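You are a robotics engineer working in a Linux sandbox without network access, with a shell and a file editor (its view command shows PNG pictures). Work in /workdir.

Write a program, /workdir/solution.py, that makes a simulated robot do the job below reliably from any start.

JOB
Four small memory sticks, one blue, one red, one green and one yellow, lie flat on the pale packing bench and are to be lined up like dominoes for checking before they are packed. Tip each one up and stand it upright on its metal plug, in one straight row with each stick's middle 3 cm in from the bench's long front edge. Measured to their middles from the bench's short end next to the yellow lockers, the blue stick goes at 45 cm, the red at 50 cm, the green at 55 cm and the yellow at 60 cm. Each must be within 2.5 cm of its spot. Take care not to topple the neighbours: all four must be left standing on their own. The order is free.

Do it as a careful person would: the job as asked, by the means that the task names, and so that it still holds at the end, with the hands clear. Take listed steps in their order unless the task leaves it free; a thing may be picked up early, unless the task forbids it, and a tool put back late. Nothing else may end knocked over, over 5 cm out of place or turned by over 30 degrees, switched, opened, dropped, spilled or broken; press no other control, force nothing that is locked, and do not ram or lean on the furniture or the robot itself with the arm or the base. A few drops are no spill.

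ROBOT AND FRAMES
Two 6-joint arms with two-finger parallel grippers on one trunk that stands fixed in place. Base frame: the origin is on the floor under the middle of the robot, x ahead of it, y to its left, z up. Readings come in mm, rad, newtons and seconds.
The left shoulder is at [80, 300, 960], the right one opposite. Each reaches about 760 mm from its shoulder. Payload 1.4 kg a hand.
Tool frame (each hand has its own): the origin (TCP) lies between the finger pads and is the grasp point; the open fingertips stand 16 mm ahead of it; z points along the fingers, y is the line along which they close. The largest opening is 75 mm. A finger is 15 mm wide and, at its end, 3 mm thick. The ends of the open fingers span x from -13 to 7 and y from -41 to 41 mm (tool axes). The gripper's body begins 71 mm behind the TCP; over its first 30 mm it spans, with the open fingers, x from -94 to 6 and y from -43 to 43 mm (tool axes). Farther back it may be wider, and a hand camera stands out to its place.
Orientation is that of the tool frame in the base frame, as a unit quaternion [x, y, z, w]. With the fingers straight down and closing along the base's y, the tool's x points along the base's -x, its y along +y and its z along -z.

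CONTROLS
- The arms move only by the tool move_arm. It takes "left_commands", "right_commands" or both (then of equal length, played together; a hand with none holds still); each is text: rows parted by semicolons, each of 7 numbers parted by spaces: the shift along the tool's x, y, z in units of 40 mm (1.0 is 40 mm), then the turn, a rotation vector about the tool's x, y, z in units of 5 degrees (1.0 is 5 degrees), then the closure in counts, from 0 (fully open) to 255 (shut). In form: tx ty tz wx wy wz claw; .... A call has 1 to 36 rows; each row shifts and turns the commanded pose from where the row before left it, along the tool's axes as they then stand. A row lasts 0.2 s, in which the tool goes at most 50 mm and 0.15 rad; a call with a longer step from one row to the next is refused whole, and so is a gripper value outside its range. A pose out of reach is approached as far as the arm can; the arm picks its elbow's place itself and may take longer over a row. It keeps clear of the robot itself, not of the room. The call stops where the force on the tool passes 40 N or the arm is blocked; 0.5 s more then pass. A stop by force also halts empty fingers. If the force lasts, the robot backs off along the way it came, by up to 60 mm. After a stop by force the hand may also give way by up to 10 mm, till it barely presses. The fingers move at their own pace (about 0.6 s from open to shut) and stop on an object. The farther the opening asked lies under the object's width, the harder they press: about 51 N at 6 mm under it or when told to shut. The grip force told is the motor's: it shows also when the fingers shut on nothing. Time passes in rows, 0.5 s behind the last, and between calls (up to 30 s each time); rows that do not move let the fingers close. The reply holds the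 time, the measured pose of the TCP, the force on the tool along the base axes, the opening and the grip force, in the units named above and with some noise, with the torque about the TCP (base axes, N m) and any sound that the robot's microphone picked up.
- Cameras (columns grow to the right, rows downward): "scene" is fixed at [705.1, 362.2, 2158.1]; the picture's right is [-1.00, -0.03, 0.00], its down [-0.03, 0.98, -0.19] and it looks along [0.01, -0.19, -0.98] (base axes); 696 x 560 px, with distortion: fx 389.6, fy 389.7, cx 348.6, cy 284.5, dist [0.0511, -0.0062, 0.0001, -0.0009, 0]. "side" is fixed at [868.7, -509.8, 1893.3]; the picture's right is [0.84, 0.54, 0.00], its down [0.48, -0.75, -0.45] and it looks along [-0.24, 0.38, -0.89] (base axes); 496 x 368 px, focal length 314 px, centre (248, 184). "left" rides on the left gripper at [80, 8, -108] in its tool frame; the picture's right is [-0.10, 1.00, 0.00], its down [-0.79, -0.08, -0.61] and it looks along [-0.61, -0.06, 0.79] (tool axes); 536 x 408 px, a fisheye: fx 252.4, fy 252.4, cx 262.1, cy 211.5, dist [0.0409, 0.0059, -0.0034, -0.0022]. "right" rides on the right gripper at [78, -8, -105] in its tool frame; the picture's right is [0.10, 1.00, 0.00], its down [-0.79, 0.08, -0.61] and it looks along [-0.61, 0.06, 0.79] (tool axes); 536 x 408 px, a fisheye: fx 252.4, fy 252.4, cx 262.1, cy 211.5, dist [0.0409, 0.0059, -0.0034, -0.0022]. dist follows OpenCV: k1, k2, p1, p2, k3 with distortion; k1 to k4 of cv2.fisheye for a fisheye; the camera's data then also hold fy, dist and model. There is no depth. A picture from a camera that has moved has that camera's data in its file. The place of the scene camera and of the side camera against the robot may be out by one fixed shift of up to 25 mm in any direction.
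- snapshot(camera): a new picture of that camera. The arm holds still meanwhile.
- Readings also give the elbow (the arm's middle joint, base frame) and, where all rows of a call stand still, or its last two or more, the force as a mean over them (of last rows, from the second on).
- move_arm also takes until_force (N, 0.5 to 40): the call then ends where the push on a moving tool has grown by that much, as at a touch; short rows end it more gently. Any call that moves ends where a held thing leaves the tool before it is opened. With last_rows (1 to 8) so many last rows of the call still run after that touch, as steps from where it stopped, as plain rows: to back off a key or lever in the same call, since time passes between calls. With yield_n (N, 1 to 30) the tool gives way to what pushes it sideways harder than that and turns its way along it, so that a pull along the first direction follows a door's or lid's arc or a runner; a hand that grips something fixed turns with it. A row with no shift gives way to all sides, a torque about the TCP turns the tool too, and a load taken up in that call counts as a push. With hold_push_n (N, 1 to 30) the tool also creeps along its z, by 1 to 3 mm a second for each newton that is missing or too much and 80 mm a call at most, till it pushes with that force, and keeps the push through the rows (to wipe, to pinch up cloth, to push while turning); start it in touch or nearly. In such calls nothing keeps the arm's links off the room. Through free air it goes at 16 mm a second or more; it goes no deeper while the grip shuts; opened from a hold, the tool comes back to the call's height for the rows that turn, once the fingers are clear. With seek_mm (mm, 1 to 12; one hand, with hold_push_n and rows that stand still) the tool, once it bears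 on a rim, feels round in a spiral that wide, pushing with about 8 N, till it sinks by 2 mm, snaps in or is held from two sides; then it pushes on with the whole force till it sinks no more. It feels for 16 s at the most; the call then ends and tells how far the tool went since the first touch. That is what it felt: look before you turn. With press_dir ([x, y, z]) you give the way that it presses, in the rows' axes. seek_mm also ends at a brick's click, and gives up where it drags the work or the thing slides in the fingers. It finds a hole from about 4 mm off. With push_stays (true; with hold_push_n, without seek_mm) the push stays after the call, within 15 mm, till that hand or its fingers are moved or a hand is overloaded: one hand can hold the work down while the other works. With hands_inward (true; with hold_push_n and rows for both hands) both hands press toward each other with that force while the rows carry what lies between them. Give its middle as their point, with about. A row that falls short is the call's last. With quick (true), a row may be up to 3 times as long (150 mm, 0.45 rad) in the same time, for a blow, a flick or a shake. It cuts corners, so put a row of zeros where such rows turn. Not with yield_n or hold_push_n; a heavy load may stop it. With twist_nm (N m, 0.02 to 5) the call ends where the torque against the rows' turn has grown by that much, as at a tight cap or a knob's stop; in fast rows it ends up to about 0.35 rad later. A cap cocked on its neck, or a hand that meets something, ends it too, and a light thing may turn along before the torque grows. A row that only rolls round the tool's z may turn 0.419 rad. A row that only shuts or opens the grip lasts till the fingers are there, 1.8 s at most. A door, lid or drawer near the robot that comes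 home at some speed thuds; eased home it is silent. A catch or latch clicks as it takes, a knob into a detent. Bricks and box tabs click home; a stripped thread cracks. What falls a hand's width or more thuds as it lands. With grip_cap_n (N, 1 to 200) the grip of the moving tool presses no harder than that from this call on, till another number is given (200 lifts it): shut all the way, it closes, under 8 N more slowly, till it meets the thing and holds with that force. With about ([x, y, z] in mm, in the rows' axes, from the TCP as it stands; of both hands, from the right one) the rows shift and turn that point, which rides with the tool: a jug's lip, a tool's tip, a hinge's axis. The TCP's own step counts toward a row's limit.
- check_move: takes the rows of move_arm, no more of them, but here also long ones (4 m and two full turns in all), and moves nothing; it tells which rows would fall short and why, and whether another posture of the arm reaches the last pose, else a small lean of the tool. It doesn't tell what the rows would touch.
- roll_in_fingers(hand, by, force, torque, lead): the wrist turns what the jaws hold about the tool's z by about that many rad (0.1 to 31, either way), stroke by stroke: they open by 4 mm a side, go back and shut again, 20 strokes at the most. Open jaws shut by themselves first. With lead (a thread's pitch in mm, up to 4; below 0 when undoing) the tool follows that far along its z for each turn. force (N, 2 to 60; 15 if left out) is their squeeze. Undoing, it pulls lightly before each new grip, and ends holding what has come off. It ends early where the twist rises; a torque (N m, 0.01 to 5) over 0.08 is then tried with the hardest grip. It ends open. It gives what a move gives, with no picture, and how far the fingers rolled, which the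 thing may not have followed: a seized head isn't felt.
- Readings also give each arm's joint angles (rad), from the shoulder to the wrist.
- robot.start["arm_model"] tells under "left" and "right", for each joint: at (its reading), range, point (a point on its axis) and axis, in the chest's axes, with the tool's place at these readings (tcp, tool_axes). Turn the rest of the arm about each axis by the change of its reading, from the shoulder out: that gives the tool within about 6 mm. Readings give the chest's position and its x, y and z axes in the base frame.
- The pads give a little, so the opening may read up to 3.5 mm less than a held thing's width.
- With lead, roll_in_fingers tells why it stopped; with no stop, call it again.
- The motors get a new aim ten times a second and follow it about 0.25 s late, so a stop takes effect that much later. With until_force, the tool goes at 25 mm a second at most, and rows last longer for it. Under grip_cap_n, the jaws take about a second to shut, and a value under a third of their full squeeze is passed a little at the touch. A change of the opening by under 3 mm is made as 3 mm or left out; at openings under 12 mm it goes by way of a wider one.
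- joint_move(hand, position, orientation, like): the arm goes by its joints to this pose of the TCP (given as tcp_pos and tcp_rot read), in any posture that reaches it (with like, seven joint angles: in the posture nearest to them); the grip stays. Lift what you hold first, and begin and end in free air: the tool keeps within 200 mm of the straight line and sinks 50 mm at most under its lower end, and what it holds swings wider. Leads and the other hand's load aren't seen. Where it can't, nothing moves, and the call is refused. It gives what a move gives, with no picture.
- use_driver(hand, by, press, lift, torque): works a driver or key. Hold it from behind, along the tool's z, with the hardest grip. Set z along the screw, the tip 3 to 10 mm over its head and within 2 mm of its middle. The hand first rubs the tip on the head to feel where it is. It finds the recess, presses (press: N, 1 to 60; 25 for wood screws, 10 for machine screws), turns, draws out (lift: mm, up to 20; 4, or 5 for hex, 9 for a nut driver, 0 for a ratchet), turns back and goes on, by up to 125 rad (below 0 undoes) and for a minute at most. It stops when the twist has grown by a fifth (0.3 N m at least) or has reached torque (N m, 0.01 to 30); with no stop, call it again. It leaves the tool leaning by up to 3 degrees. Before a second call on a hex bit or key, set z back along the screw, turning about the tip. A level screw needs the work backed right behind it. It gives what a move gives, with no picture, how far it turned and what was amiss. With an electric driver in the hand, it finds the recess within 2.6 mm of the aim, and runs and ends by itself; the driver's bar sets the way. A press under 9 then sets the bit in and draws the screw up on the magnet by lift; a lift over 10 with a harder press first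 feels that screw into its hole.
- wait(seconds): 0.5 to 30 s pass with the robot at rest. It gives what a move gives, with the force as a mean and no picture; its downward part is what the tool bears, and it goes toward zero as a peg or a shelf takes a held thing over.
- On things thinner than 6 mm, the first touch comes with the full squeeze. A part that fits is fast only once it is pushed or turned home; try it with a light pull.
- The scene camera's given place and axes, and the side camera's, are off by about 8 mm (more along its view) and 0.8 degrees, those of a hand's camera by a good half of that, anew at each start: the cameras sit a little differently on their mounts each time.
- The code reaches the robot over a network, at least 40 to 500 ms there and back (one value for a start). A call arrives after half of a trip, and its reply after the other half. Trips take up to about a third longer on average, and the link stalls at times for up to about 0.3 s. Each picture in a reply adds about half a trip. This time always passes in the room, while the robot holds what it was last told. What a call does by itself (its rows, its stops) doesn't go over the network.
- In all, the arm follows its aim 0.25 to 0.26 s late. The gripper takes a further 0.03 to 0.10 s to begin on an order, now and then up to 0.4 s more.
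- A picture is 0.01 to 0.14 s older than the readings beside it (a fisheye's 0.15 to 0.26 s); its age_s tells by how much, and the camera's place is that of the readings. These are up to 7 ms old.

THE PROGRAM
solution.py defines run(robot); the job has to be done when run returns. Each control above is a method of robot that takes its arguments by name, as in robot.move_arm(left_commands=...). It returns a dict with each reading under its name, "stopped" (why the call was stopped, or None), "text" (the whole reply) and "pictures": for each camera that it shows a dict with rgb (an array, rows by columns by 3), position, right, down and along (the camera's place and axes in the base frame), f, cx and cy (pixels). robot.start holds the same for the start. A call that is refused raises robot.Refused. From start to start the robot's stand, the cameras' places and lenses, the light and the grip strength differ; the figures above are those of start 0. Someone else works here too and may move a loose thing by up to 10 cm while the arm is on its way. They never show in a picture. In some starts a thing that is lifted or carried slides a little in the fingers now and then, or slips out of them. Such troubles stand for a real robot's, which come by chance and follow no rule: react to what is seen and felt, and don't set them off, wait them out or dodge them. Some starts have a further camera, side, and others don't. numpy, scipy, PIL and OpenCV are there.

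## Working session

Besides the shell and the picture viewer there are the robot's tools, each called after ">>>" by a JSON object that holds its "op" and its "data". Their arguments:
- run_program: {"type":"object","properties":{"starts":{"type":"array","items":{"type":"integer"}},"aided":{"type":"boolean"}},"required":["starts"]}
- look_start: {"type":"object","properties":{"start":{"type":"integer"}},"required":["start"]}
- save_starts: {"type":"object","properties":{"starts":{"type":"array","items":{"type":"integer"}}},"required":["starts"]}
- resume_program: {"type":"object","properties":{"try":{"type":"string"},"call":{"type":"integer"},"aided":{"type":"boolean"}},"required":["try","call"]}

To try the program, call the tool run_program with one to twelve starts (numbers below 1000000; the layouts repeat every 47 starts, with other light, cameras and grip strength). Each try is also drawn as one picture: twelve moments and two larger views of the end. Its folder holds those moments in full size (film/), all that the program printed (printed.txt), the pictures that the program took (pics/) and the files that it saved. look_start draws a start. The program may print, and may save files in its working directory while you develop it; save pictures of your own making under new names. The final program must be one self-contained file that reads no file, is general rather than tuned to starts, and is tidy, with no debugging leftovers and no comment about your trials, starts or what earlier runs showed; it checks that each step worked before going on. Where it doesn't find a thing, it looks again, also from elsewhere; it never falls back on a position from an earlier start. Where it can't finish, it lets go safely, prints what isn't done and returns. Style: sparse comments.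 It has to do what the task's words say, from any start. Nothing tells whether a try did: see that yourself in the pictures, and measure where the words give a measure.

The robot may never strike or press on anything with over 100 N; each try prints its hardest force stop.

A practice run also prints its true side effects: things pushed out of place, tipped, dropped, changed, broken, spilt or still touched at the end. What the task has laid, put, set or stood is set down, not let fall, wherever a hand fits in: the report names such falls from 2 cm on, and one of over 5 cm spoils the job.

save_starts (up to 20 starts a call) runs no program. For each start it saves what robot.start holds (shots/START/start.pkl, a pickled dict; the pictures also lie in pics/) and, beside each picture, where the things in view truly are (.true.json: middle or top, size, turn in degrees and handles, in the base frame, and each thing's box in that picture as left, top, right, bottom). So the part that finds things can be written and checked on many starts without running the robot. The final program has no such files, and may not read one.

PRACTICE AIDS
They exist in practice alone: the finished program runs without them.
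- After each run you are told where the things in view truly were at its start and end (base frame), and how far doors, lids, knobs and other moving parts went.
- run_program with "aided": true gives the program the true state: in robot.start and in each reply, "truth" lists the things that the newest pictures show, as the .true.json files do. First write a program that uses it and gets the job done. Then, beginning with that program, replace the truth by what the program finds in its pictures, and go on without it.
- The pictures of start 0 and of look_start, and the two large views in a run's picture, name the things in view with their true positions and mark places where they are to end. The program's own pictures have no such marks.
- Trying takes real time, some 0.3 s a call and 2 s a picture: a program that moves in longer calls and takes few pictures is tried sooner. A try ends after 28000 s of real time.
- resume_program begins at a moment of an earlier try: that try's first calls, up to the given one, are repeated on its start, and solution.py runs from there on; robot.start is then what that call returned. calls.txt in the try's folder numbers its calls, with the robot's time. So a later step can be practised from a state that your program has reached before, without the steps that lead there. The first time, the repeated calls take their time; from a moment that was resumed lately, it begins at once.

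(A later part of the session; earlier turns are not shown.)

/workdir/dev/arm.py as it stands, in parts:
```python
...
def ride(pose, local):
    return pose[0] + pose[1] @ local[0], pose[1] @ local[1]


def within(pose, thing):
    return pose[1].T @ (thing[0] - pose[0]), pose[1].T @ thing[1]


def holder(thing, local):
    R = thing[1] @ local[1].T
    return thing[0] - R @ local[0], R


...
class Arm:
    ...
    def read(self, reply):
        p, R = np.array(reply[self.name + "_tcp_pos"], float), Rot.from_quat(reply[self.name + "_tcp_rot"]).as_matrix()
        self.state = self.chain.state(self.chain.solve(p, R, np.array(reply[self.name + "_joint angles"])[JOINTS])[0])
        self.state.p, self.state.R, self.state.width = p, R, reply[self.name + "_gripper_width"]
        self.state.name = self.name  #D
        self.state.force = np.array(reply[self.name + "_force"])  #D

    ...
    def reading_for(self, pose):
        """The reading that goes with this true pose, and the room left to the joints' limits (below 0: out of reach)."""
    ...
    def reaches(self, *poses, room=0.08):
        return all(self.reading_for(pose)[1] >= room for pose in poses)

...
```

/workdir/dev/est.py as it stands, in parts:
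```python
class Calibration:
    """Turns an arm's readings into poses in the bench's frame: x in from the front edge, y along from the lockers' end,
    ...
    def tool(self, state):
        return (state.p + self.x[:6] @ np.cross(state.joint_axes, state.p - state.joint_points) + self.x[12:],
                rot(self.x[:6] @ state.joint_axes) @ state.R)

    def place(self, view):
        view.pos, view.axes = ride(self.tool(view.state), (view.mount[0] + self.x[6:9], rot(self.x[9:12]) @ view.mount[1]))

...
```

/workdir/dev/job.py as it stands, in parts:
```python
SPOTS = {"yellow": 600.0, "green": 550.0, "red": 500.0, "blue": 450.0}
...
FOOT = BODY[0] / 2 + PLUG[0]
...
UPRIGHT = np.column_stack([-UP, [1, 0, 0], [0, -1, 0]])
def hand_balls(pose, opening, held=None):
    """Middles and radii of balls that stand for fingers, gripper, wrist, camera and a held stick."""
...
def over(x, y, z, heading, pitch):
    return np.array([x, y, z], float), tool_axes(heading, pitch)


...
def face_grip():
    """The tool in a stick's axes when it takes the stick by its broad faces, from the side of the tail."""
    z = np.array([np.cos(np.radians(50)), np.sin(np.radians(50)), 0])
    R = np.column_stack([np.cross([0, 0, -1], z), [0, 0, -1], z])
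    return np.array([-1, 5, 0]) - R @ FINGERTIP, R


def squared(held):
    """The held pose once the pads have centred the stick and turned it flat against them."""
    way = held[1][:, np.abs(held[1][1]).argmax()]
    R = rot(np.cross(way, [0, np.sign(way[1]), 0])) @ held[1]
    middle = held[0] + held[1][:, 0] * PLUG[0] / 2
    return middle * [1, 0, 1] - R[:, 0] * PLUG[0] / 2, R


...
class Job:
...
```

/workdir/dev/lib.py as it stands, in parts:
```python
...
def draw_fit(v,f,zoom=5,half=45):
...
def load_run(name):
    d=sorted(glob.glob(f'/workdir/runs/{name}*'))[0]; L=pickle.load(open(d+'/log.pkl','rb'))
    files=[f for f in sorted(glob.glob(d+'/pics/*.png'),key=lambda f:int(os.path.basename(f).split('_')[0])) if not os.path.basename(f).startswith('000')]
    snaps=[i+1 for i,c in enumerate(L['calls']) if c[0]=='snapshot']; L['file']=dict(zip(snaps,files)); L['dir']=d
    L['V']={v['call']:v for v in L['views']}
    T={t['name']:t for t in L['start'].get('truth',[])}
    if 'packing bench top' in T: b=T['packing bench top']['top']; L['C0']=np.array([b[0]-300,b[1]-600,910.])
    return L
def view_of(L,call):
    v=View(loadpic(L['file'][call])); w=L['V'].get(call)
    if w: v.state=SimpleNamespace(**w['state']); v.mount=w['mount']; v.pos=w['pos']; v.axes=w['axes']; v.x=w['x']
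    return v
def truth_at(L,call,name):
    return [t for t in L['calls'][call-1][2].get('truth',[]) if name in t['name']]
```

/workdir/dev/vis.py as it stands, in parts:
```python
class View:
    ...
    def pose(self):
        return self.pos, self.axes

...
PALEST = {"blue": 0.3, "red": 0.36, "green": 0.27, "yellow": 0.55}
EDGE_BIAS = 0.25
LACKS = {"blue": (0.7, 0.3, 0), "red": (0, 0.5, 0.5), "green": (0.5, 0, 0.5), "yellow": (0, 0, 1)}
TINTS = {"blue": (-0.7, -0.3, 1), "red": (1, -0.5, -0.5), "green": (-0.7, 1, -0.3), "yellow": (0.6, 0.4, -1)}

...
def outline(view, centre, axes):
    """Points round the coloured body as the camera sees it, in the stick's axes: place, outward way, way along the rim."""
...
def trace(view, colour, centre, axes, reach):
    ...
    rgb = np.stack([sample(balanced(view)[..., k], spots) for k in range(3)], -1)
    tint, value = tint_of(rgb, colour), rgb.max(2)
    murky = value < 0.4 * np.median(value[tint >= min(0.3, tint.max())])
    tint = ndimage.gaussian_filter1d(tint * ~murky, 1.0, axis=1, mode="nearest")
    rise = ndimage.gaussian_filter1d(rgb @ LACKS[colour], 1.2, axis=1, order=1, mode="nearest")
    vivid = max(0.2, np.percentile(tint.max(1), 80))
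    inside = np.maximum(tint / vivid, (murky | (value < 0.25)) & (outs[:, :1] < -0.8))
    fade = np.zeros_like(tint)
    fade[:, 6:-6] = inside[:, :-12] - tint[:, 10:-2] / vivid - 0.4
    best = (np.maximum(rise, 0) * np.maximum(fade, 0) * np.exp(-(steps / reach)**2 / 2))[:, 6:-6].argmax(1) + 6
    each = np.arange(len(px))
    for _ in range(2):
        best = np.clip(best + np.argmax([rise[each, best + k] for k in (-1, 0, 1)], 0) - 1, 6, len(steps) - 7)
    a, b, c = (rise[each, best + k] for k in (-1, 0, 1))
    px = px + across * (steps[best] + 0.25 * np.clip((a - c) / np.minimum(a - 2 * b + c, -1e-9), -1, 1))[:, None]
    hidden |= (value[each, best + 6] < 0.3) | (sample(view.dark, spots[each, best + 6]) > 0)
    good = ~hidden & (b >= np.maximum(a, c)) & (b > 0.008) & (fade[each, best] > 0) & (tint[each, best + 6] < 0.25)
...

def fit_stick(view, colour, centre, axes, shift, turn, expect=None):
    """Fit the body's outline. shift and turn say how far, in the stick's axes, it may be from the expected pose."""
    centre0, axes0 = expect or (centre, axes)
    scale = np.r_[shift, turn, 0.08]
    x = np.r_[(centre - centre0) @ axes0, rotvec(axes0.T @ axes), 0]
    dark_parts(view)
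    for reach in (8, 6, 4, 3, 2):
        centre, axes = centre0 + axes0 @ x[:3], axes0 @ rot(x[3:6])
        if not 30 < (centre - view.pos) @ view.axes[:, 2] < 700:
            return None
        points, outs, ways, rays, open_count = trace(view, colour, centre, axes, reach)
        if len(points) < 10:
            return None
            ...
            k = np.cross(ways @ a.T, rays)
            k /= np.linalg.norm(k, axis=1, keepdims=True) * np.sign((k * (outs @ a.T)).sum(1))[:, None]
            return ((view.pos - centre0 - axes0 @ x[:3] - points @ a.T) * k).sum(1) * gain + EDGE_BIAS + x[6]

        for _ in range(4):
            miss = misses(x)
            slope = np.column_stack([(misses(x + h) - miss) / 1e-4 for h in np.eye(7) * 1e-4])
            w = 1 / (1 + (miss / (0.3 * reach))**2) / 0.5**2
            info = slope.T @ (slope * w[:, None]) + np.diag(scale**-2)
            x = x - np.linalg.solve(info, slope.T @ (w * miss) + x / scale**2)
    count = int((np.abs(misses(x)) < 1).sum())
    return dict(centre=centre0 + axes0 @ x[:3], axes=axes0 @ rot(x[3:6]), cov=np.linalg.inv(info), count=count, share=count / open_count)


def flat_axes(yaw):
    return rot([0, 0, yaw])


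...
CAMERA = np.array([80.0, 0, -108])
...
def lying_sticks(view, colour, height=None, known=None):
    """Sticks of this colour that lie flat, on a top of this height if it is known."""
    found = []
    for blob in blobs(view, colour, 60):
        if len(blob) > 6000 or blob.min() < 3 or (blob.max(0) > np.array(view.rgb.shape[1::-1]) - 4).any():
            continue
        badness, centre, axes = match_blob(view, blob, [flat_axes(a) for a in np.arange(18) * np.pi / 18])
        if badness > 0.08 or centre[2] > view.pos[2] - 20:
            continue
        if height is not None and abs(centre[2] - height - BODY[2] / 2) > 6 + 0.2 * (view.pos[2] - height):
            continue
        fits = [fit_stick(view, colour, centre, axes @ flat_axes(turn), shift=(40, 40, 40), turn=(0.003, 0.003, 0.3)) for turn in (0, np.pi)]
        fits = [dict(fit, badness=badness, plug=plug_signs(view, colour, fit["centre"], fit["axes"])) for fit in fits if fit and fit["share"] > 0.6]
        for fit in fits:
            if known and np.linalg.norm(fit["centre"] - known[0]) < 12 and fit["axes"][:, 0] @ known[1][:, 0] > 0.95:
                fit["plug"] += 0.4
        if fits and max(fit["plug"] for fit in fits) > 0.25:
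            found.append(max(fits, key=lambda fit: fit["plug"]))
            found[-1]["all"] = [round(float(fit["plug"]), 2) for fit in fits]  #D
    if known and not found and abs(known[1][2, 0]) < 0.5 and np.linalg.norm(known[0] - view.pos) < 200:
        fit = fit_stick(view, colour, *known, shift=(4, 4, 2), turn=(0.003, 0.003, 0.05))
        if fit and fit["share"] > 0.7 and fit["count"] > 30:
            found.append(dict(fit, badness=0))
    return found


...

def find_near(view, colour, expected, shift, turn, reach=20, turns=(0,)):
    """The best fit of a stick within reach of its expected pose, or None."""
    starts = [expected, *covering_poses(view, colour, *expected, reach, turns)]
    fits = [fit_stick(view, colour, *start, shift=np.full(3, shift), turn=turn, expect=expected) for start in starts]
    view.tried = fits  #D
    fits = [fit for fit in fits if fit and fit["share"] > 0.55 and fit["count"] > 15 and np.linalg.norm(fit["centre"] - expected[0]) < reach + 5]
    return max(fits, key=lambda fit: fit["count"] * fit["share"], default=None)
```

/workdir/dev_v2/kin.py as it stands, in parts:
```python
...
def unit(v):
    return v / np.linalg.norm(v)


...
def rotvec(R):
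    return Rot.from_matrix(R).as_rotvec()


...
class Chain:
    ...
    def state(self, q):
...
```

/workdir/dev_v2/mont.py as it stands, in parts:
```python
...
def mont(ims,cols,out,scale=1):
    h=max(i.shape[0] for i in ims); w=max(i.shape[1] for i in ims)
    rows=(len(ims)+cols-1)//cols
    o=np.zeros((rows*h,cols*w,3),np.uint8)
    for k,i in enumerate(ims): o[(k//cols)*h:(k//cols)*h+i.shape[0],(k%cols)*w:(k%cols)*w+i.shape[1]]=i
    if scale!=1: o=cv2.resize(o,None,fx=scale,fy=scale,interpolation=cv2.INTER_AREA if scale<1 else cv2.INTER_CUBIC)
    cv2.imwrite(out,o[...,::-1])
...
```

View /workdir/m1.png

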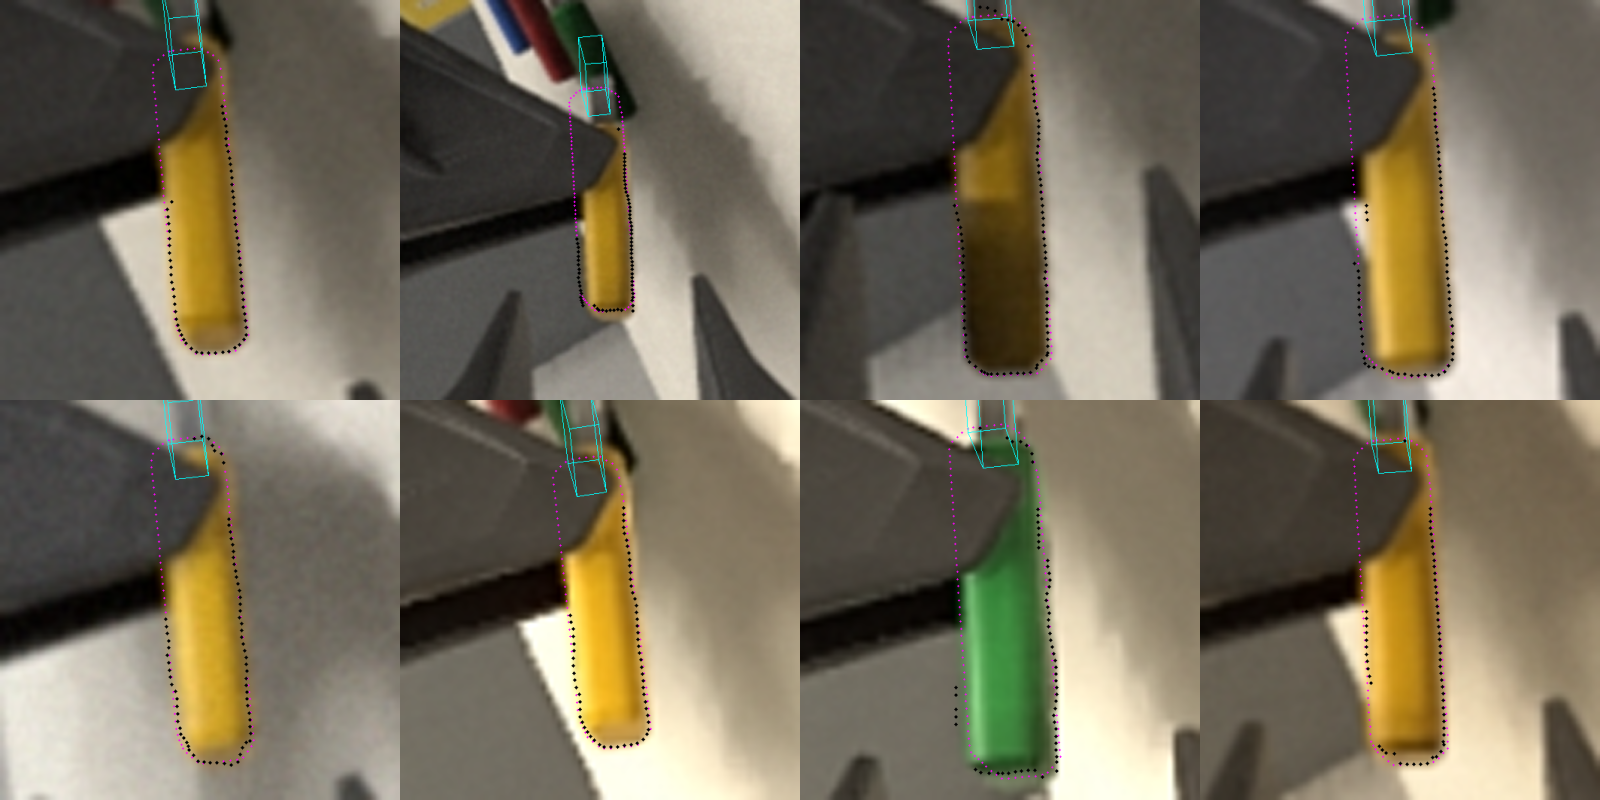

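```bash
cd /workdir/dev; python - <<'E'
s=open('vis.py').read()
def rep(a,b):
    global s
    assert a in s, a
    s=s.replace(a,b)
rep('''def fit_stick(view, colour, centre, axes, shift, turn, expect=None):
    """Fit the body's outline. shift and turn say how far, in the stick's axes, it may be from the expected pose."""
    centre0, axes0 = expect or (centre, axes)
    scale = np.r_[shift, turn, 0.08]
''','''def doubt_of(shift, turn, edge):
    """Covariance of a stick's shift and turn in its own axes, and of how far its edges seem to lie out (pixels)."""
    return np.diag(np.r_[np.broadcast_to(shift, 3), turn, edge]**2)


def fit_stick(view, colour, start, doubt, expected=None):
    """Fit the body's outline, beginning at start and keeping as near to the expected pose as the doubt allows."""
    (centre, axes), (centre0, axes0), prior = start, expected or start, np.linalg.inv(doubt)
''')
rep('''+ np.diag(scale**-2)''','''+ prior''')
rep('''+ x / scale**2)''','''+ prior @ x)''')
rep('''fit_stick(view, colour, centre, axes @ flat_axes(turn), shift=(40, 40, 40), turn=(0.003, 0.003, 0.3))''','''fit_stick(view, colour, (centre, axes @ flat_axes(turn)), doubt_of(40, (0.003, 0.003, 0.3), 0.08))''')
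rep('''fit_stick(view, colour, *known, shift=(4, 4, 2), turn=(0.003, 0.003, 0.05))''','''fit_stick(view, colour, known, doubt_of((4, 4, 2), (0.003, 0.003, 0.05), 0.08))''')
rep('''def find_near(view, colour, expected, shift, turn, reach=20, turns=(0,)):''','''def find_near(view, colour, expected, doubt, reach=20, turns=(0,)):''')
rep('''fit_stick(view, colour, *start, shift=np.full(3, shift), turn=turn, expect=expected)''','''fit_stick(view, colour, start, doubt, expected)''')
rep('''/ vivid - 0.4''','''/ vivid - FADE''')
rep('''EDGE_BIAS = 0.25
''','''EDGE_BIAS = 0.25
FADE = 0.4
''')
open('vis.py','w').write(s)
E
cat > t26.py <<'E'
import lib
from lib import *
from multiprocessing import Pool
def one(a):
    run,variants=a
    cv2.setNumThreads(1)
    L=load_run(run); seqs=[]; cur=[]
    for f in L['fits']:
        if not f.get('args'): continue
        c=f['call']; v=view_of(L,c); v.pos,v.axes=f['pos'],f['cam']; colour,exp,d,k=f['args']
        kind='lean' if v.state.name=='right' else 'hold' if v.state.width<15 else 'stand' if exp[1][2,0]<-.95 else 'over'
        if kind=='over':
            if len(k.get('turns',()))>1: cur=[]
            cur.append((v,f))
        elif kind=='hold' and cur:
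            T=truth_at(L,c,colour)
            seqs.append((cur,f['centre']+f['axes'][:,0]*5.9+L['C0']-T[0]['centre'])); cur=[]
    out=[]
    for fade,edge,fuse in variants:
        lib.FADE=fade
        for cur,ref in seqs:
            colour,stick=cur[0][1]['args'][:2]; doubt=doubt_of(8,(.01,.3,.01),edge); old=None
            for st,(v,f) in enumerate(cur):
                cal=Calibration(); cal.x=v.x; cal.place(v)
                if old: cal.place(old[0]); stick=ride(old[0].pose,old[1])
                g=find_near(v,colour,stick,doubt,turns=(0,-.2,.2,-.4,.4) if st==0 else (0,))
                if not g: out.append((fade,edge,fuse,st,np.nan,np.nan,run,f['call'])); break
                old=v,within(v.pose,(g['centre'],g['axes']))
                doubt=doubt_of(4,(.01,.05,.01),edge)
                if fuse: doubt[:6,:6]=g['cov'][:6,:6]+doubt_of(fuse,(.003,.02,.003),0)[:6,:6]
                cal.x=cur[-1][0].x; cal.place(v); c,ax=ride(v.pose,old[1])
                e=c+ax[:,0]*5.9+L['C0']-truth_at(L,f['call'],colour)[0]['centre']-ref
                out.append((fade,edge,fuse,st if st<2 else 9 if st==len(cur)-1 else 2,e@unit(c-v.pos),g['share'],run,f['call']))
    return out
V=eval(sys.argv[1])
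runs=[(os.path.basename(d),V) for p in sys.argv[2:] for d in sorted(glob.glob(f'/workdir/runs/{p}*'))]
R=sum(Pool(2).map(one,runs),[])
for v in V:
    print(v,'none',[r[6:] for r in R if r[:3]==v and np.isnan(r[4])],'share',np.nanpercentile([r[5] for r in R if r[:3]==v],[0,5]))
    for st in (0,1,9):
        e=np.array([r[4] for r in R if r[:3]==v and r[3]==st]); print('   ',st,len(e),'mean %.1f sd %.1f'%(np.nanmean(e),np.nanstd(e)),'min %.1f max %.1f'%(np.nanmin(e),np.nanmax(e)))
E
time python t26.py "[(.2,.08,0),(.4,.08,0),(.3,.5,0),(.2,.5,.8),(.3,.5,.8),(.4,.5,.8),(.3,1.,.8),(.3,1.,.4)]" 012
```

```text
(0.2, 0.08, 0) none [] share [0.65 0.75]
    0 48 mean -1.2 sd 3.0 min -10.4 max 6.5
    1 48 mean 0.2 sd 4.4 min -20.3 max 6.6
    9 48 mean -0.3 sd 1.7 min -5.1 max 3.5
(0.4, 0.08, 0) none [('012_start2', 92)] share [0.58 0.72]
    0 48 mean -0.3 sd 2.8 min -6.9 max 6.5
    1 48 mean 1.0 sd 3.7 min -12.0 max 6.9
    9 47 mean -0.6 sd 1.9 min -5.1 max 2.6
(0.3, 0.5, 0) none [] share [0.62 0.75]
    0 48 mean -3.2 sd 5.2 min -16.0 max 12.5
    1 48 mean -0.4 sd 5.2 min -17.0 max 11.5
    9 48 mean -0.5 sd 2.2 min -6.6 max 4.8
(0.2, 0.5, 0.8) none [] share [0.57 0.73]
    0 48 mean -3.4 sd 5.4 min -15.9 max 13.7
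    1 48 mean -2.3 sd 5.0 min -15.1 max 10.4
    9 48 mean -1.3 sd 3.2 min -11.4 max 4.9
(0.3, 0.5, 0.8) none [] share [0.59 0.74]
    0 48 mean -3.2 sd 5.2 min -16.0 max 12.5
    1 48 mean -2.1 sd 4.5 min -14.8 max 9.8
    9 48 mean -1.2 sd 2.7 min -9.6 max 5.2
(0.4, 0.5, 0.8) none [] share [0.59 0.72]
    0 48 mean -2.9 sd 5.0 min -14.7 max 12.6
    1 48 mean -1.9 sd 4.5 min -13.3 max 9.8
    9 48 mean -1.2 sd 2.6 min -7.5 max 5.2
(0.3, 1.0, 0.8) none [] share [0.57 0.74]
    0 48 mean -3.5 sd 5.6 min -16.3 max 13.7
    1 48 mean -2.4 sd 4.9 min -14.9 max 10.4
    9 48 mean -1.4 sd 3.1 min -9.9 max 6.0
(0.3, 1.0, 0.4) none [('012_start2', 92)] share [0.59 0.74]
    0 48 mean -3.5 sd 5.6 min -16.3 max 13.7
    1 48 mean -2.6 sd 4.7 min -13.9 max 10.7
    9 47 mean -1.7 sd 3.4 min -11.0 max 4.8
real	0m41.383s
user	1m21.377s
sys	0m0.271s
```

```bash
cd /workdir/dev; sed -i 's/^FADE = 0.4/FADE = 0.3/' vis.py; cat > t27.py <<'E'
from lib import *
for run in ('012_start1','012_start2','012_start12'):
    L=load_run(run); R=SimpleNamespace(start=L['start']); job=Job(R)
    for arm in (job.left,job.right): arm.calibration.x=[v for v in L['views'] if v['state']['name']==arm.name][-1]['x']
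    held=within(face_grip(),(np.zeros(3),np.eye(3)))
    for colour,spot in SPOTS.items():
        left=holder((np.array([30,spot,FOOT+8]),UPRIGHT),held); b,rb=hand_balls(left,10,held); o=[]
        for x,heading,pitch in ((-40,55,35),(-60,50,35),(-50,60,35)):
            for gap in (110,125,140,170,200,230):
                p=over(x,spot-gap,105,heading,pitch)
                if job.right.reaches(p):
                    a,ra=hand_balls(p,42); cam=p[0]+p[1]@CAMERA
                    d=(cdist(a,b)-ra[:,None]-rb).min()
                    if d<28: continue
                    ang=lambda q:np.arctan2(q[0]-cam[0],q[1]-cam[1])
                    sep=min(ang([21,spot+4]),ang([21,spot-4]))-max(ang([39,spot+46]),ang([39,spot+54]))
                    o.append(f'gap {gap} apart {d:.0f} dist {np.linalg.norm(cam-[30,spot,30]):.0f} sep {sep*252:.1f}px room {job.right.reading_for(p)[1]:.2f}'); break
        print(run,colour,o)
E
python t27.py
```

```text
012_start1 yellow ['gap 110 apart 39 dist 274 sep 5.5px room 0.56', 'gap 110 apart 36 dist 286 sep 9.0px room 0.75', 'gap 110 apart 44 dist 279 sep 5.0px room 0.61']
012_start1 green ['gap 110 apart 39 dist 274 sep 5.5px room 0.87', 'gap 110 apart 36 dist 286 sep 9.0px room 1.02', 'gap 110 apart 44 dist 279 sep 5.0px room 0.89']
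012_start1 red ['gap 110 apart 39 dist 274 sep 5.5px room 1.02', 'gap 110 apart 36 dist 286 sep 9.0px room 1.09', 'gap 110 apart 44 dist 279 sep 5.0px room 1.00']
012_start1 blue ['gap 110 apart 39 dist 274 sep 5.5px room 1.04', 'gap 110 apart 36 dist 286 sep 9.0px room 1.11', 'gap 110 apart 44 dist 279 sep 5.0px room 1.01']
012_start2 yellow ['gap 110 apart 39 dist 274 sep 5.5px room 1.00', 'gap 110 apart 36 dist 286 sep 9.0px room 1.09', 'gap 110 apart 44 dist 279 sep 5.0px room 1.03']
012_start2 green ['gap 110 apart 39 dist 274 sep 5.5px room 1.18', 'gap 110 apart 36 dist 286 sep 9.0px room 1.22', 'gap 110 apart 44 dist 279 sep 5.0px room 1.17']
012_start2 red ['gap 110 apart 39 dist 274 sep 5.5px room 1.21', 'gap 110 apart 36 dist 286 sep 9.0px room 1.25', 'gap 110 apart 44 dist 279 sep 5.0px room 1.19']
012_start2 blue ['gap 110 apart 39 dist 274 sep 5.5px room 1.18', 'gap 110 apart 36 dist 286 sep 9.0px room 1.19', 'gap 110 apart 44 dist 279 sep 5.0px room 1.11']
012_start12 yellow ['gap 110 apart 39 dist 274 sep 5.5px room 1.10', 'gap 110 apart 36 dist 286 sep 9.0px room 1.14', 'gap 110 apart 44 dist 279 sep 5.0px room 1.09']
012_start12 green ['gap 110 apart 39 dist 274 sep 5.5px room 1.13', 'gap 110 apart 36 dist 286 sep 9.0px room 1.17', 'gap 110 apart 44 dist 279 sep 5.0px room 1.11']
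012_start12 red ['gap 110 apart 39 dist 274 sep 5.5px room 1.14', 'gap 110 apart 36 dist 286 sep 9.0px room 1.18', 'gap 110 apart 44 dist 279 sep 5.0px room 1.11']
012_start12 blue ['gap 110 apart 39 dist 274 sep 5.5px room 1.11', 'gap 110 apart 36 dist 286 sep 9.0px room 1.15', 'gap 110 apart 44 dist 279 sep 5.0px room 1.04']
```

```bash
cd /workdir/dev; cat > t28.py <<'E'
from lib import *
import re
ims=[]
for run in ('012_start1','012_start2','012_start12','012_start15','012_start7','012_start10'):
    L=load_run(run); lines=open(L['dir']+'/notes.txt').read().split('\n'); held=None
    for i,l in enumerate(lines):
        if ' width 1' in l and 'held [' in l and l.split()[1]=='width':
            call=int(l.split()[0]); f=[f for f in L['fits'] if f['call']<call][-1]; w=L['V'][f['call']]
            cal=Calibration(); cal.x=w['x']; held=squared(within(cal.tool(SimpleNamespace(**w['state'])),(f['centre'],f['axes'])))
            colour=[x.split()[1] for x in lines[:i] if ' lies ' in x][-1]
            c=min(k for k in L['V'] if k>call); v=view_of(L,c); cal.x=v.x; pose=cal.tool(v.state); exp=ride(pose,held)
            g=find_near(v,colour,exp,doubt_of(4,(.01,.2,.01),.08))
            print(run,c,colour,g and (exp[1].T@(g['centre']-exp[0]),np.degrees(rotvec(exp[1].T@g['axes'])),g['count'],round(g['share'],2),np.sqrt(np.diag(g['cov']))[:6]*[1,1,1,57,57,57]))
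            if len(ims)<8: ims.append(draw_fit(v,g or dict(centre=exp[0],axes=exp[1]),4,50))
mont(ims,4,'../m1.png')
E
python t28.py
```

```text
012_start1 39 yellow (array([ 0.7 ,  0.79, -0.13]), array([ 0.27, -1.28, -0.43]), 42, 0.81, array([1.42, 0.14, 0.72, 0.5 , 0.69, 0.29]))
012_start1 99 green (array([-1.22,  0.67, -0.46]), array([ 0.18,  5.5 , -0.43]), 40, 0.74, array([1.46, 0.15, 0.77, 0.52, 2.02, 0.27]))
012_start1 169 red (array([12.41,  2.09,  7.19]), array([-0.04, -6.74,  1.01]), 26, 0.67, array([1.83, 0.17, 0.89, 0.55, 0.8 , 0.39]))
012_start1 258 blue (array([-0.42,  0.52, -0.35]), array([0.05, 0.65, 0.05]), 30, 0.75, array([2.84, 0.32, 1.37, 0.53, 4.05, 0.55]))
012_start2 29 yellow (array([16.81,  2.07,  7.32]), array([-0.13,  0.25,  0.68]), 35, 0.64, array([1.53, 0.15, 0.83, 0.51, 1.68, 0.33]))
012_start2 88 green (array([-2.73, -0.61, -1.96]), array([-0.15, -0.76, -0.18]), 23, 0.62, array([2.65, 0.33, 1.3 , 0.54, 1.2 , 0.44]))
012_start2 141 red (array([-0.23,  0.23, -0.64]), array([-0.14,  1.44,  0.48]), 35, 0.81, array([2.77, 0.34, 1.45, 0.51, 1.4 , 0.33]))
012_start2 199 blue None
012_start12 28 yellow (array([12.63,  1.53,  7.16]), array([-0.38, -4.91,  1.52]), 37, 0.84, array([1.51, 0.15, 0.64, 0.51, 0.7 , 0.42]))
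012_start12 84 green None
012_start12 149 red (array([14.23,  2.67,  9.09]), array([  0.  , -13.36,   0.88]), 42, 0.79, array([1.33, 0.18, 0.51, 0.47, 0.28, 0.51]))
012_start12 206 blue None
012_start15 33 yellow (array([ 2.3 , -0.78,  2.27]), array([-0.25,  0.96, -0.05]), 27, 0.69, array([3.07, 0.24, 1.5 , 0.49, 1.3 , 0.48]))
012_start15 103 green (array([ 0.51, -0.52,  0.24]), array([ 0.25, -3.62, -0.03]), 19, 0.68, array([2.99, 0.32, 1.68, 0.54, 2.85, 0.51]))
012_start15 160 red (array([2.19, 0.58, 0.18]), array([ 0.08, -0.47, -0.29]), 27, 0.71, array([2.72, 0.18, 1.45, 0.51, 1.53, 0.38]))
012_start15 344 blue None
012_start7 29 yellow (array([-1.2 ,  0.39, -0.38]), array([ 0.23, -0.12, -0.54]), 32, 0.71, array([2.12, 0.23, 1.06, 0.54, 0.87, 0.35]))
012_start7 77 green (array([-1.87,  0.32, -0.44]), array([ 0.19,  1.19, -0.65]), 30, 0.7, array([2.08, 0.21, 1.04, 0.55, 0.93, 0.38]))
012_start7 135 red (array([0.08, 0.18, 0.41]), array([ 0.42,  0.35, -0.29]), 39, 0.87, array([1.79, 0.21, 0.91, 0.53, 0.77, 0.31]))
012_start7 220 blue (array([0.17, 0.14, 0.15]), array([ 0.43,  0.27, -0.22]), 34, 0.76, array([1.72, 0.19, 0.88, 0.54, 0.8 , 0.31]))
012_start10 28 yellow (array([ 0.67, -0.23,  0.29]), array([ 0.19, -0.61, -0.68]), 33, 0.79, array([2.22, 0.28, 1.03, 0.53, 0.91, 0.38]))
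012_start10 101 green (array([ 1.45,  0.  , -0.98]), array([-0.16,  0.4 , -0.14]), 17, 0.57, array([3.66, 0.51, 1.17, 0.56, 2.33, 0.45]))
012_start10 150 red (array([16.48,  1.71,  8.36]), array([-0.12, -6.91,  1.04]), 33, 0.58, array([1.9 , 0.21, 0.85, 0.5 , 0.66, 0.37]))
012_start10 211 blue None
```

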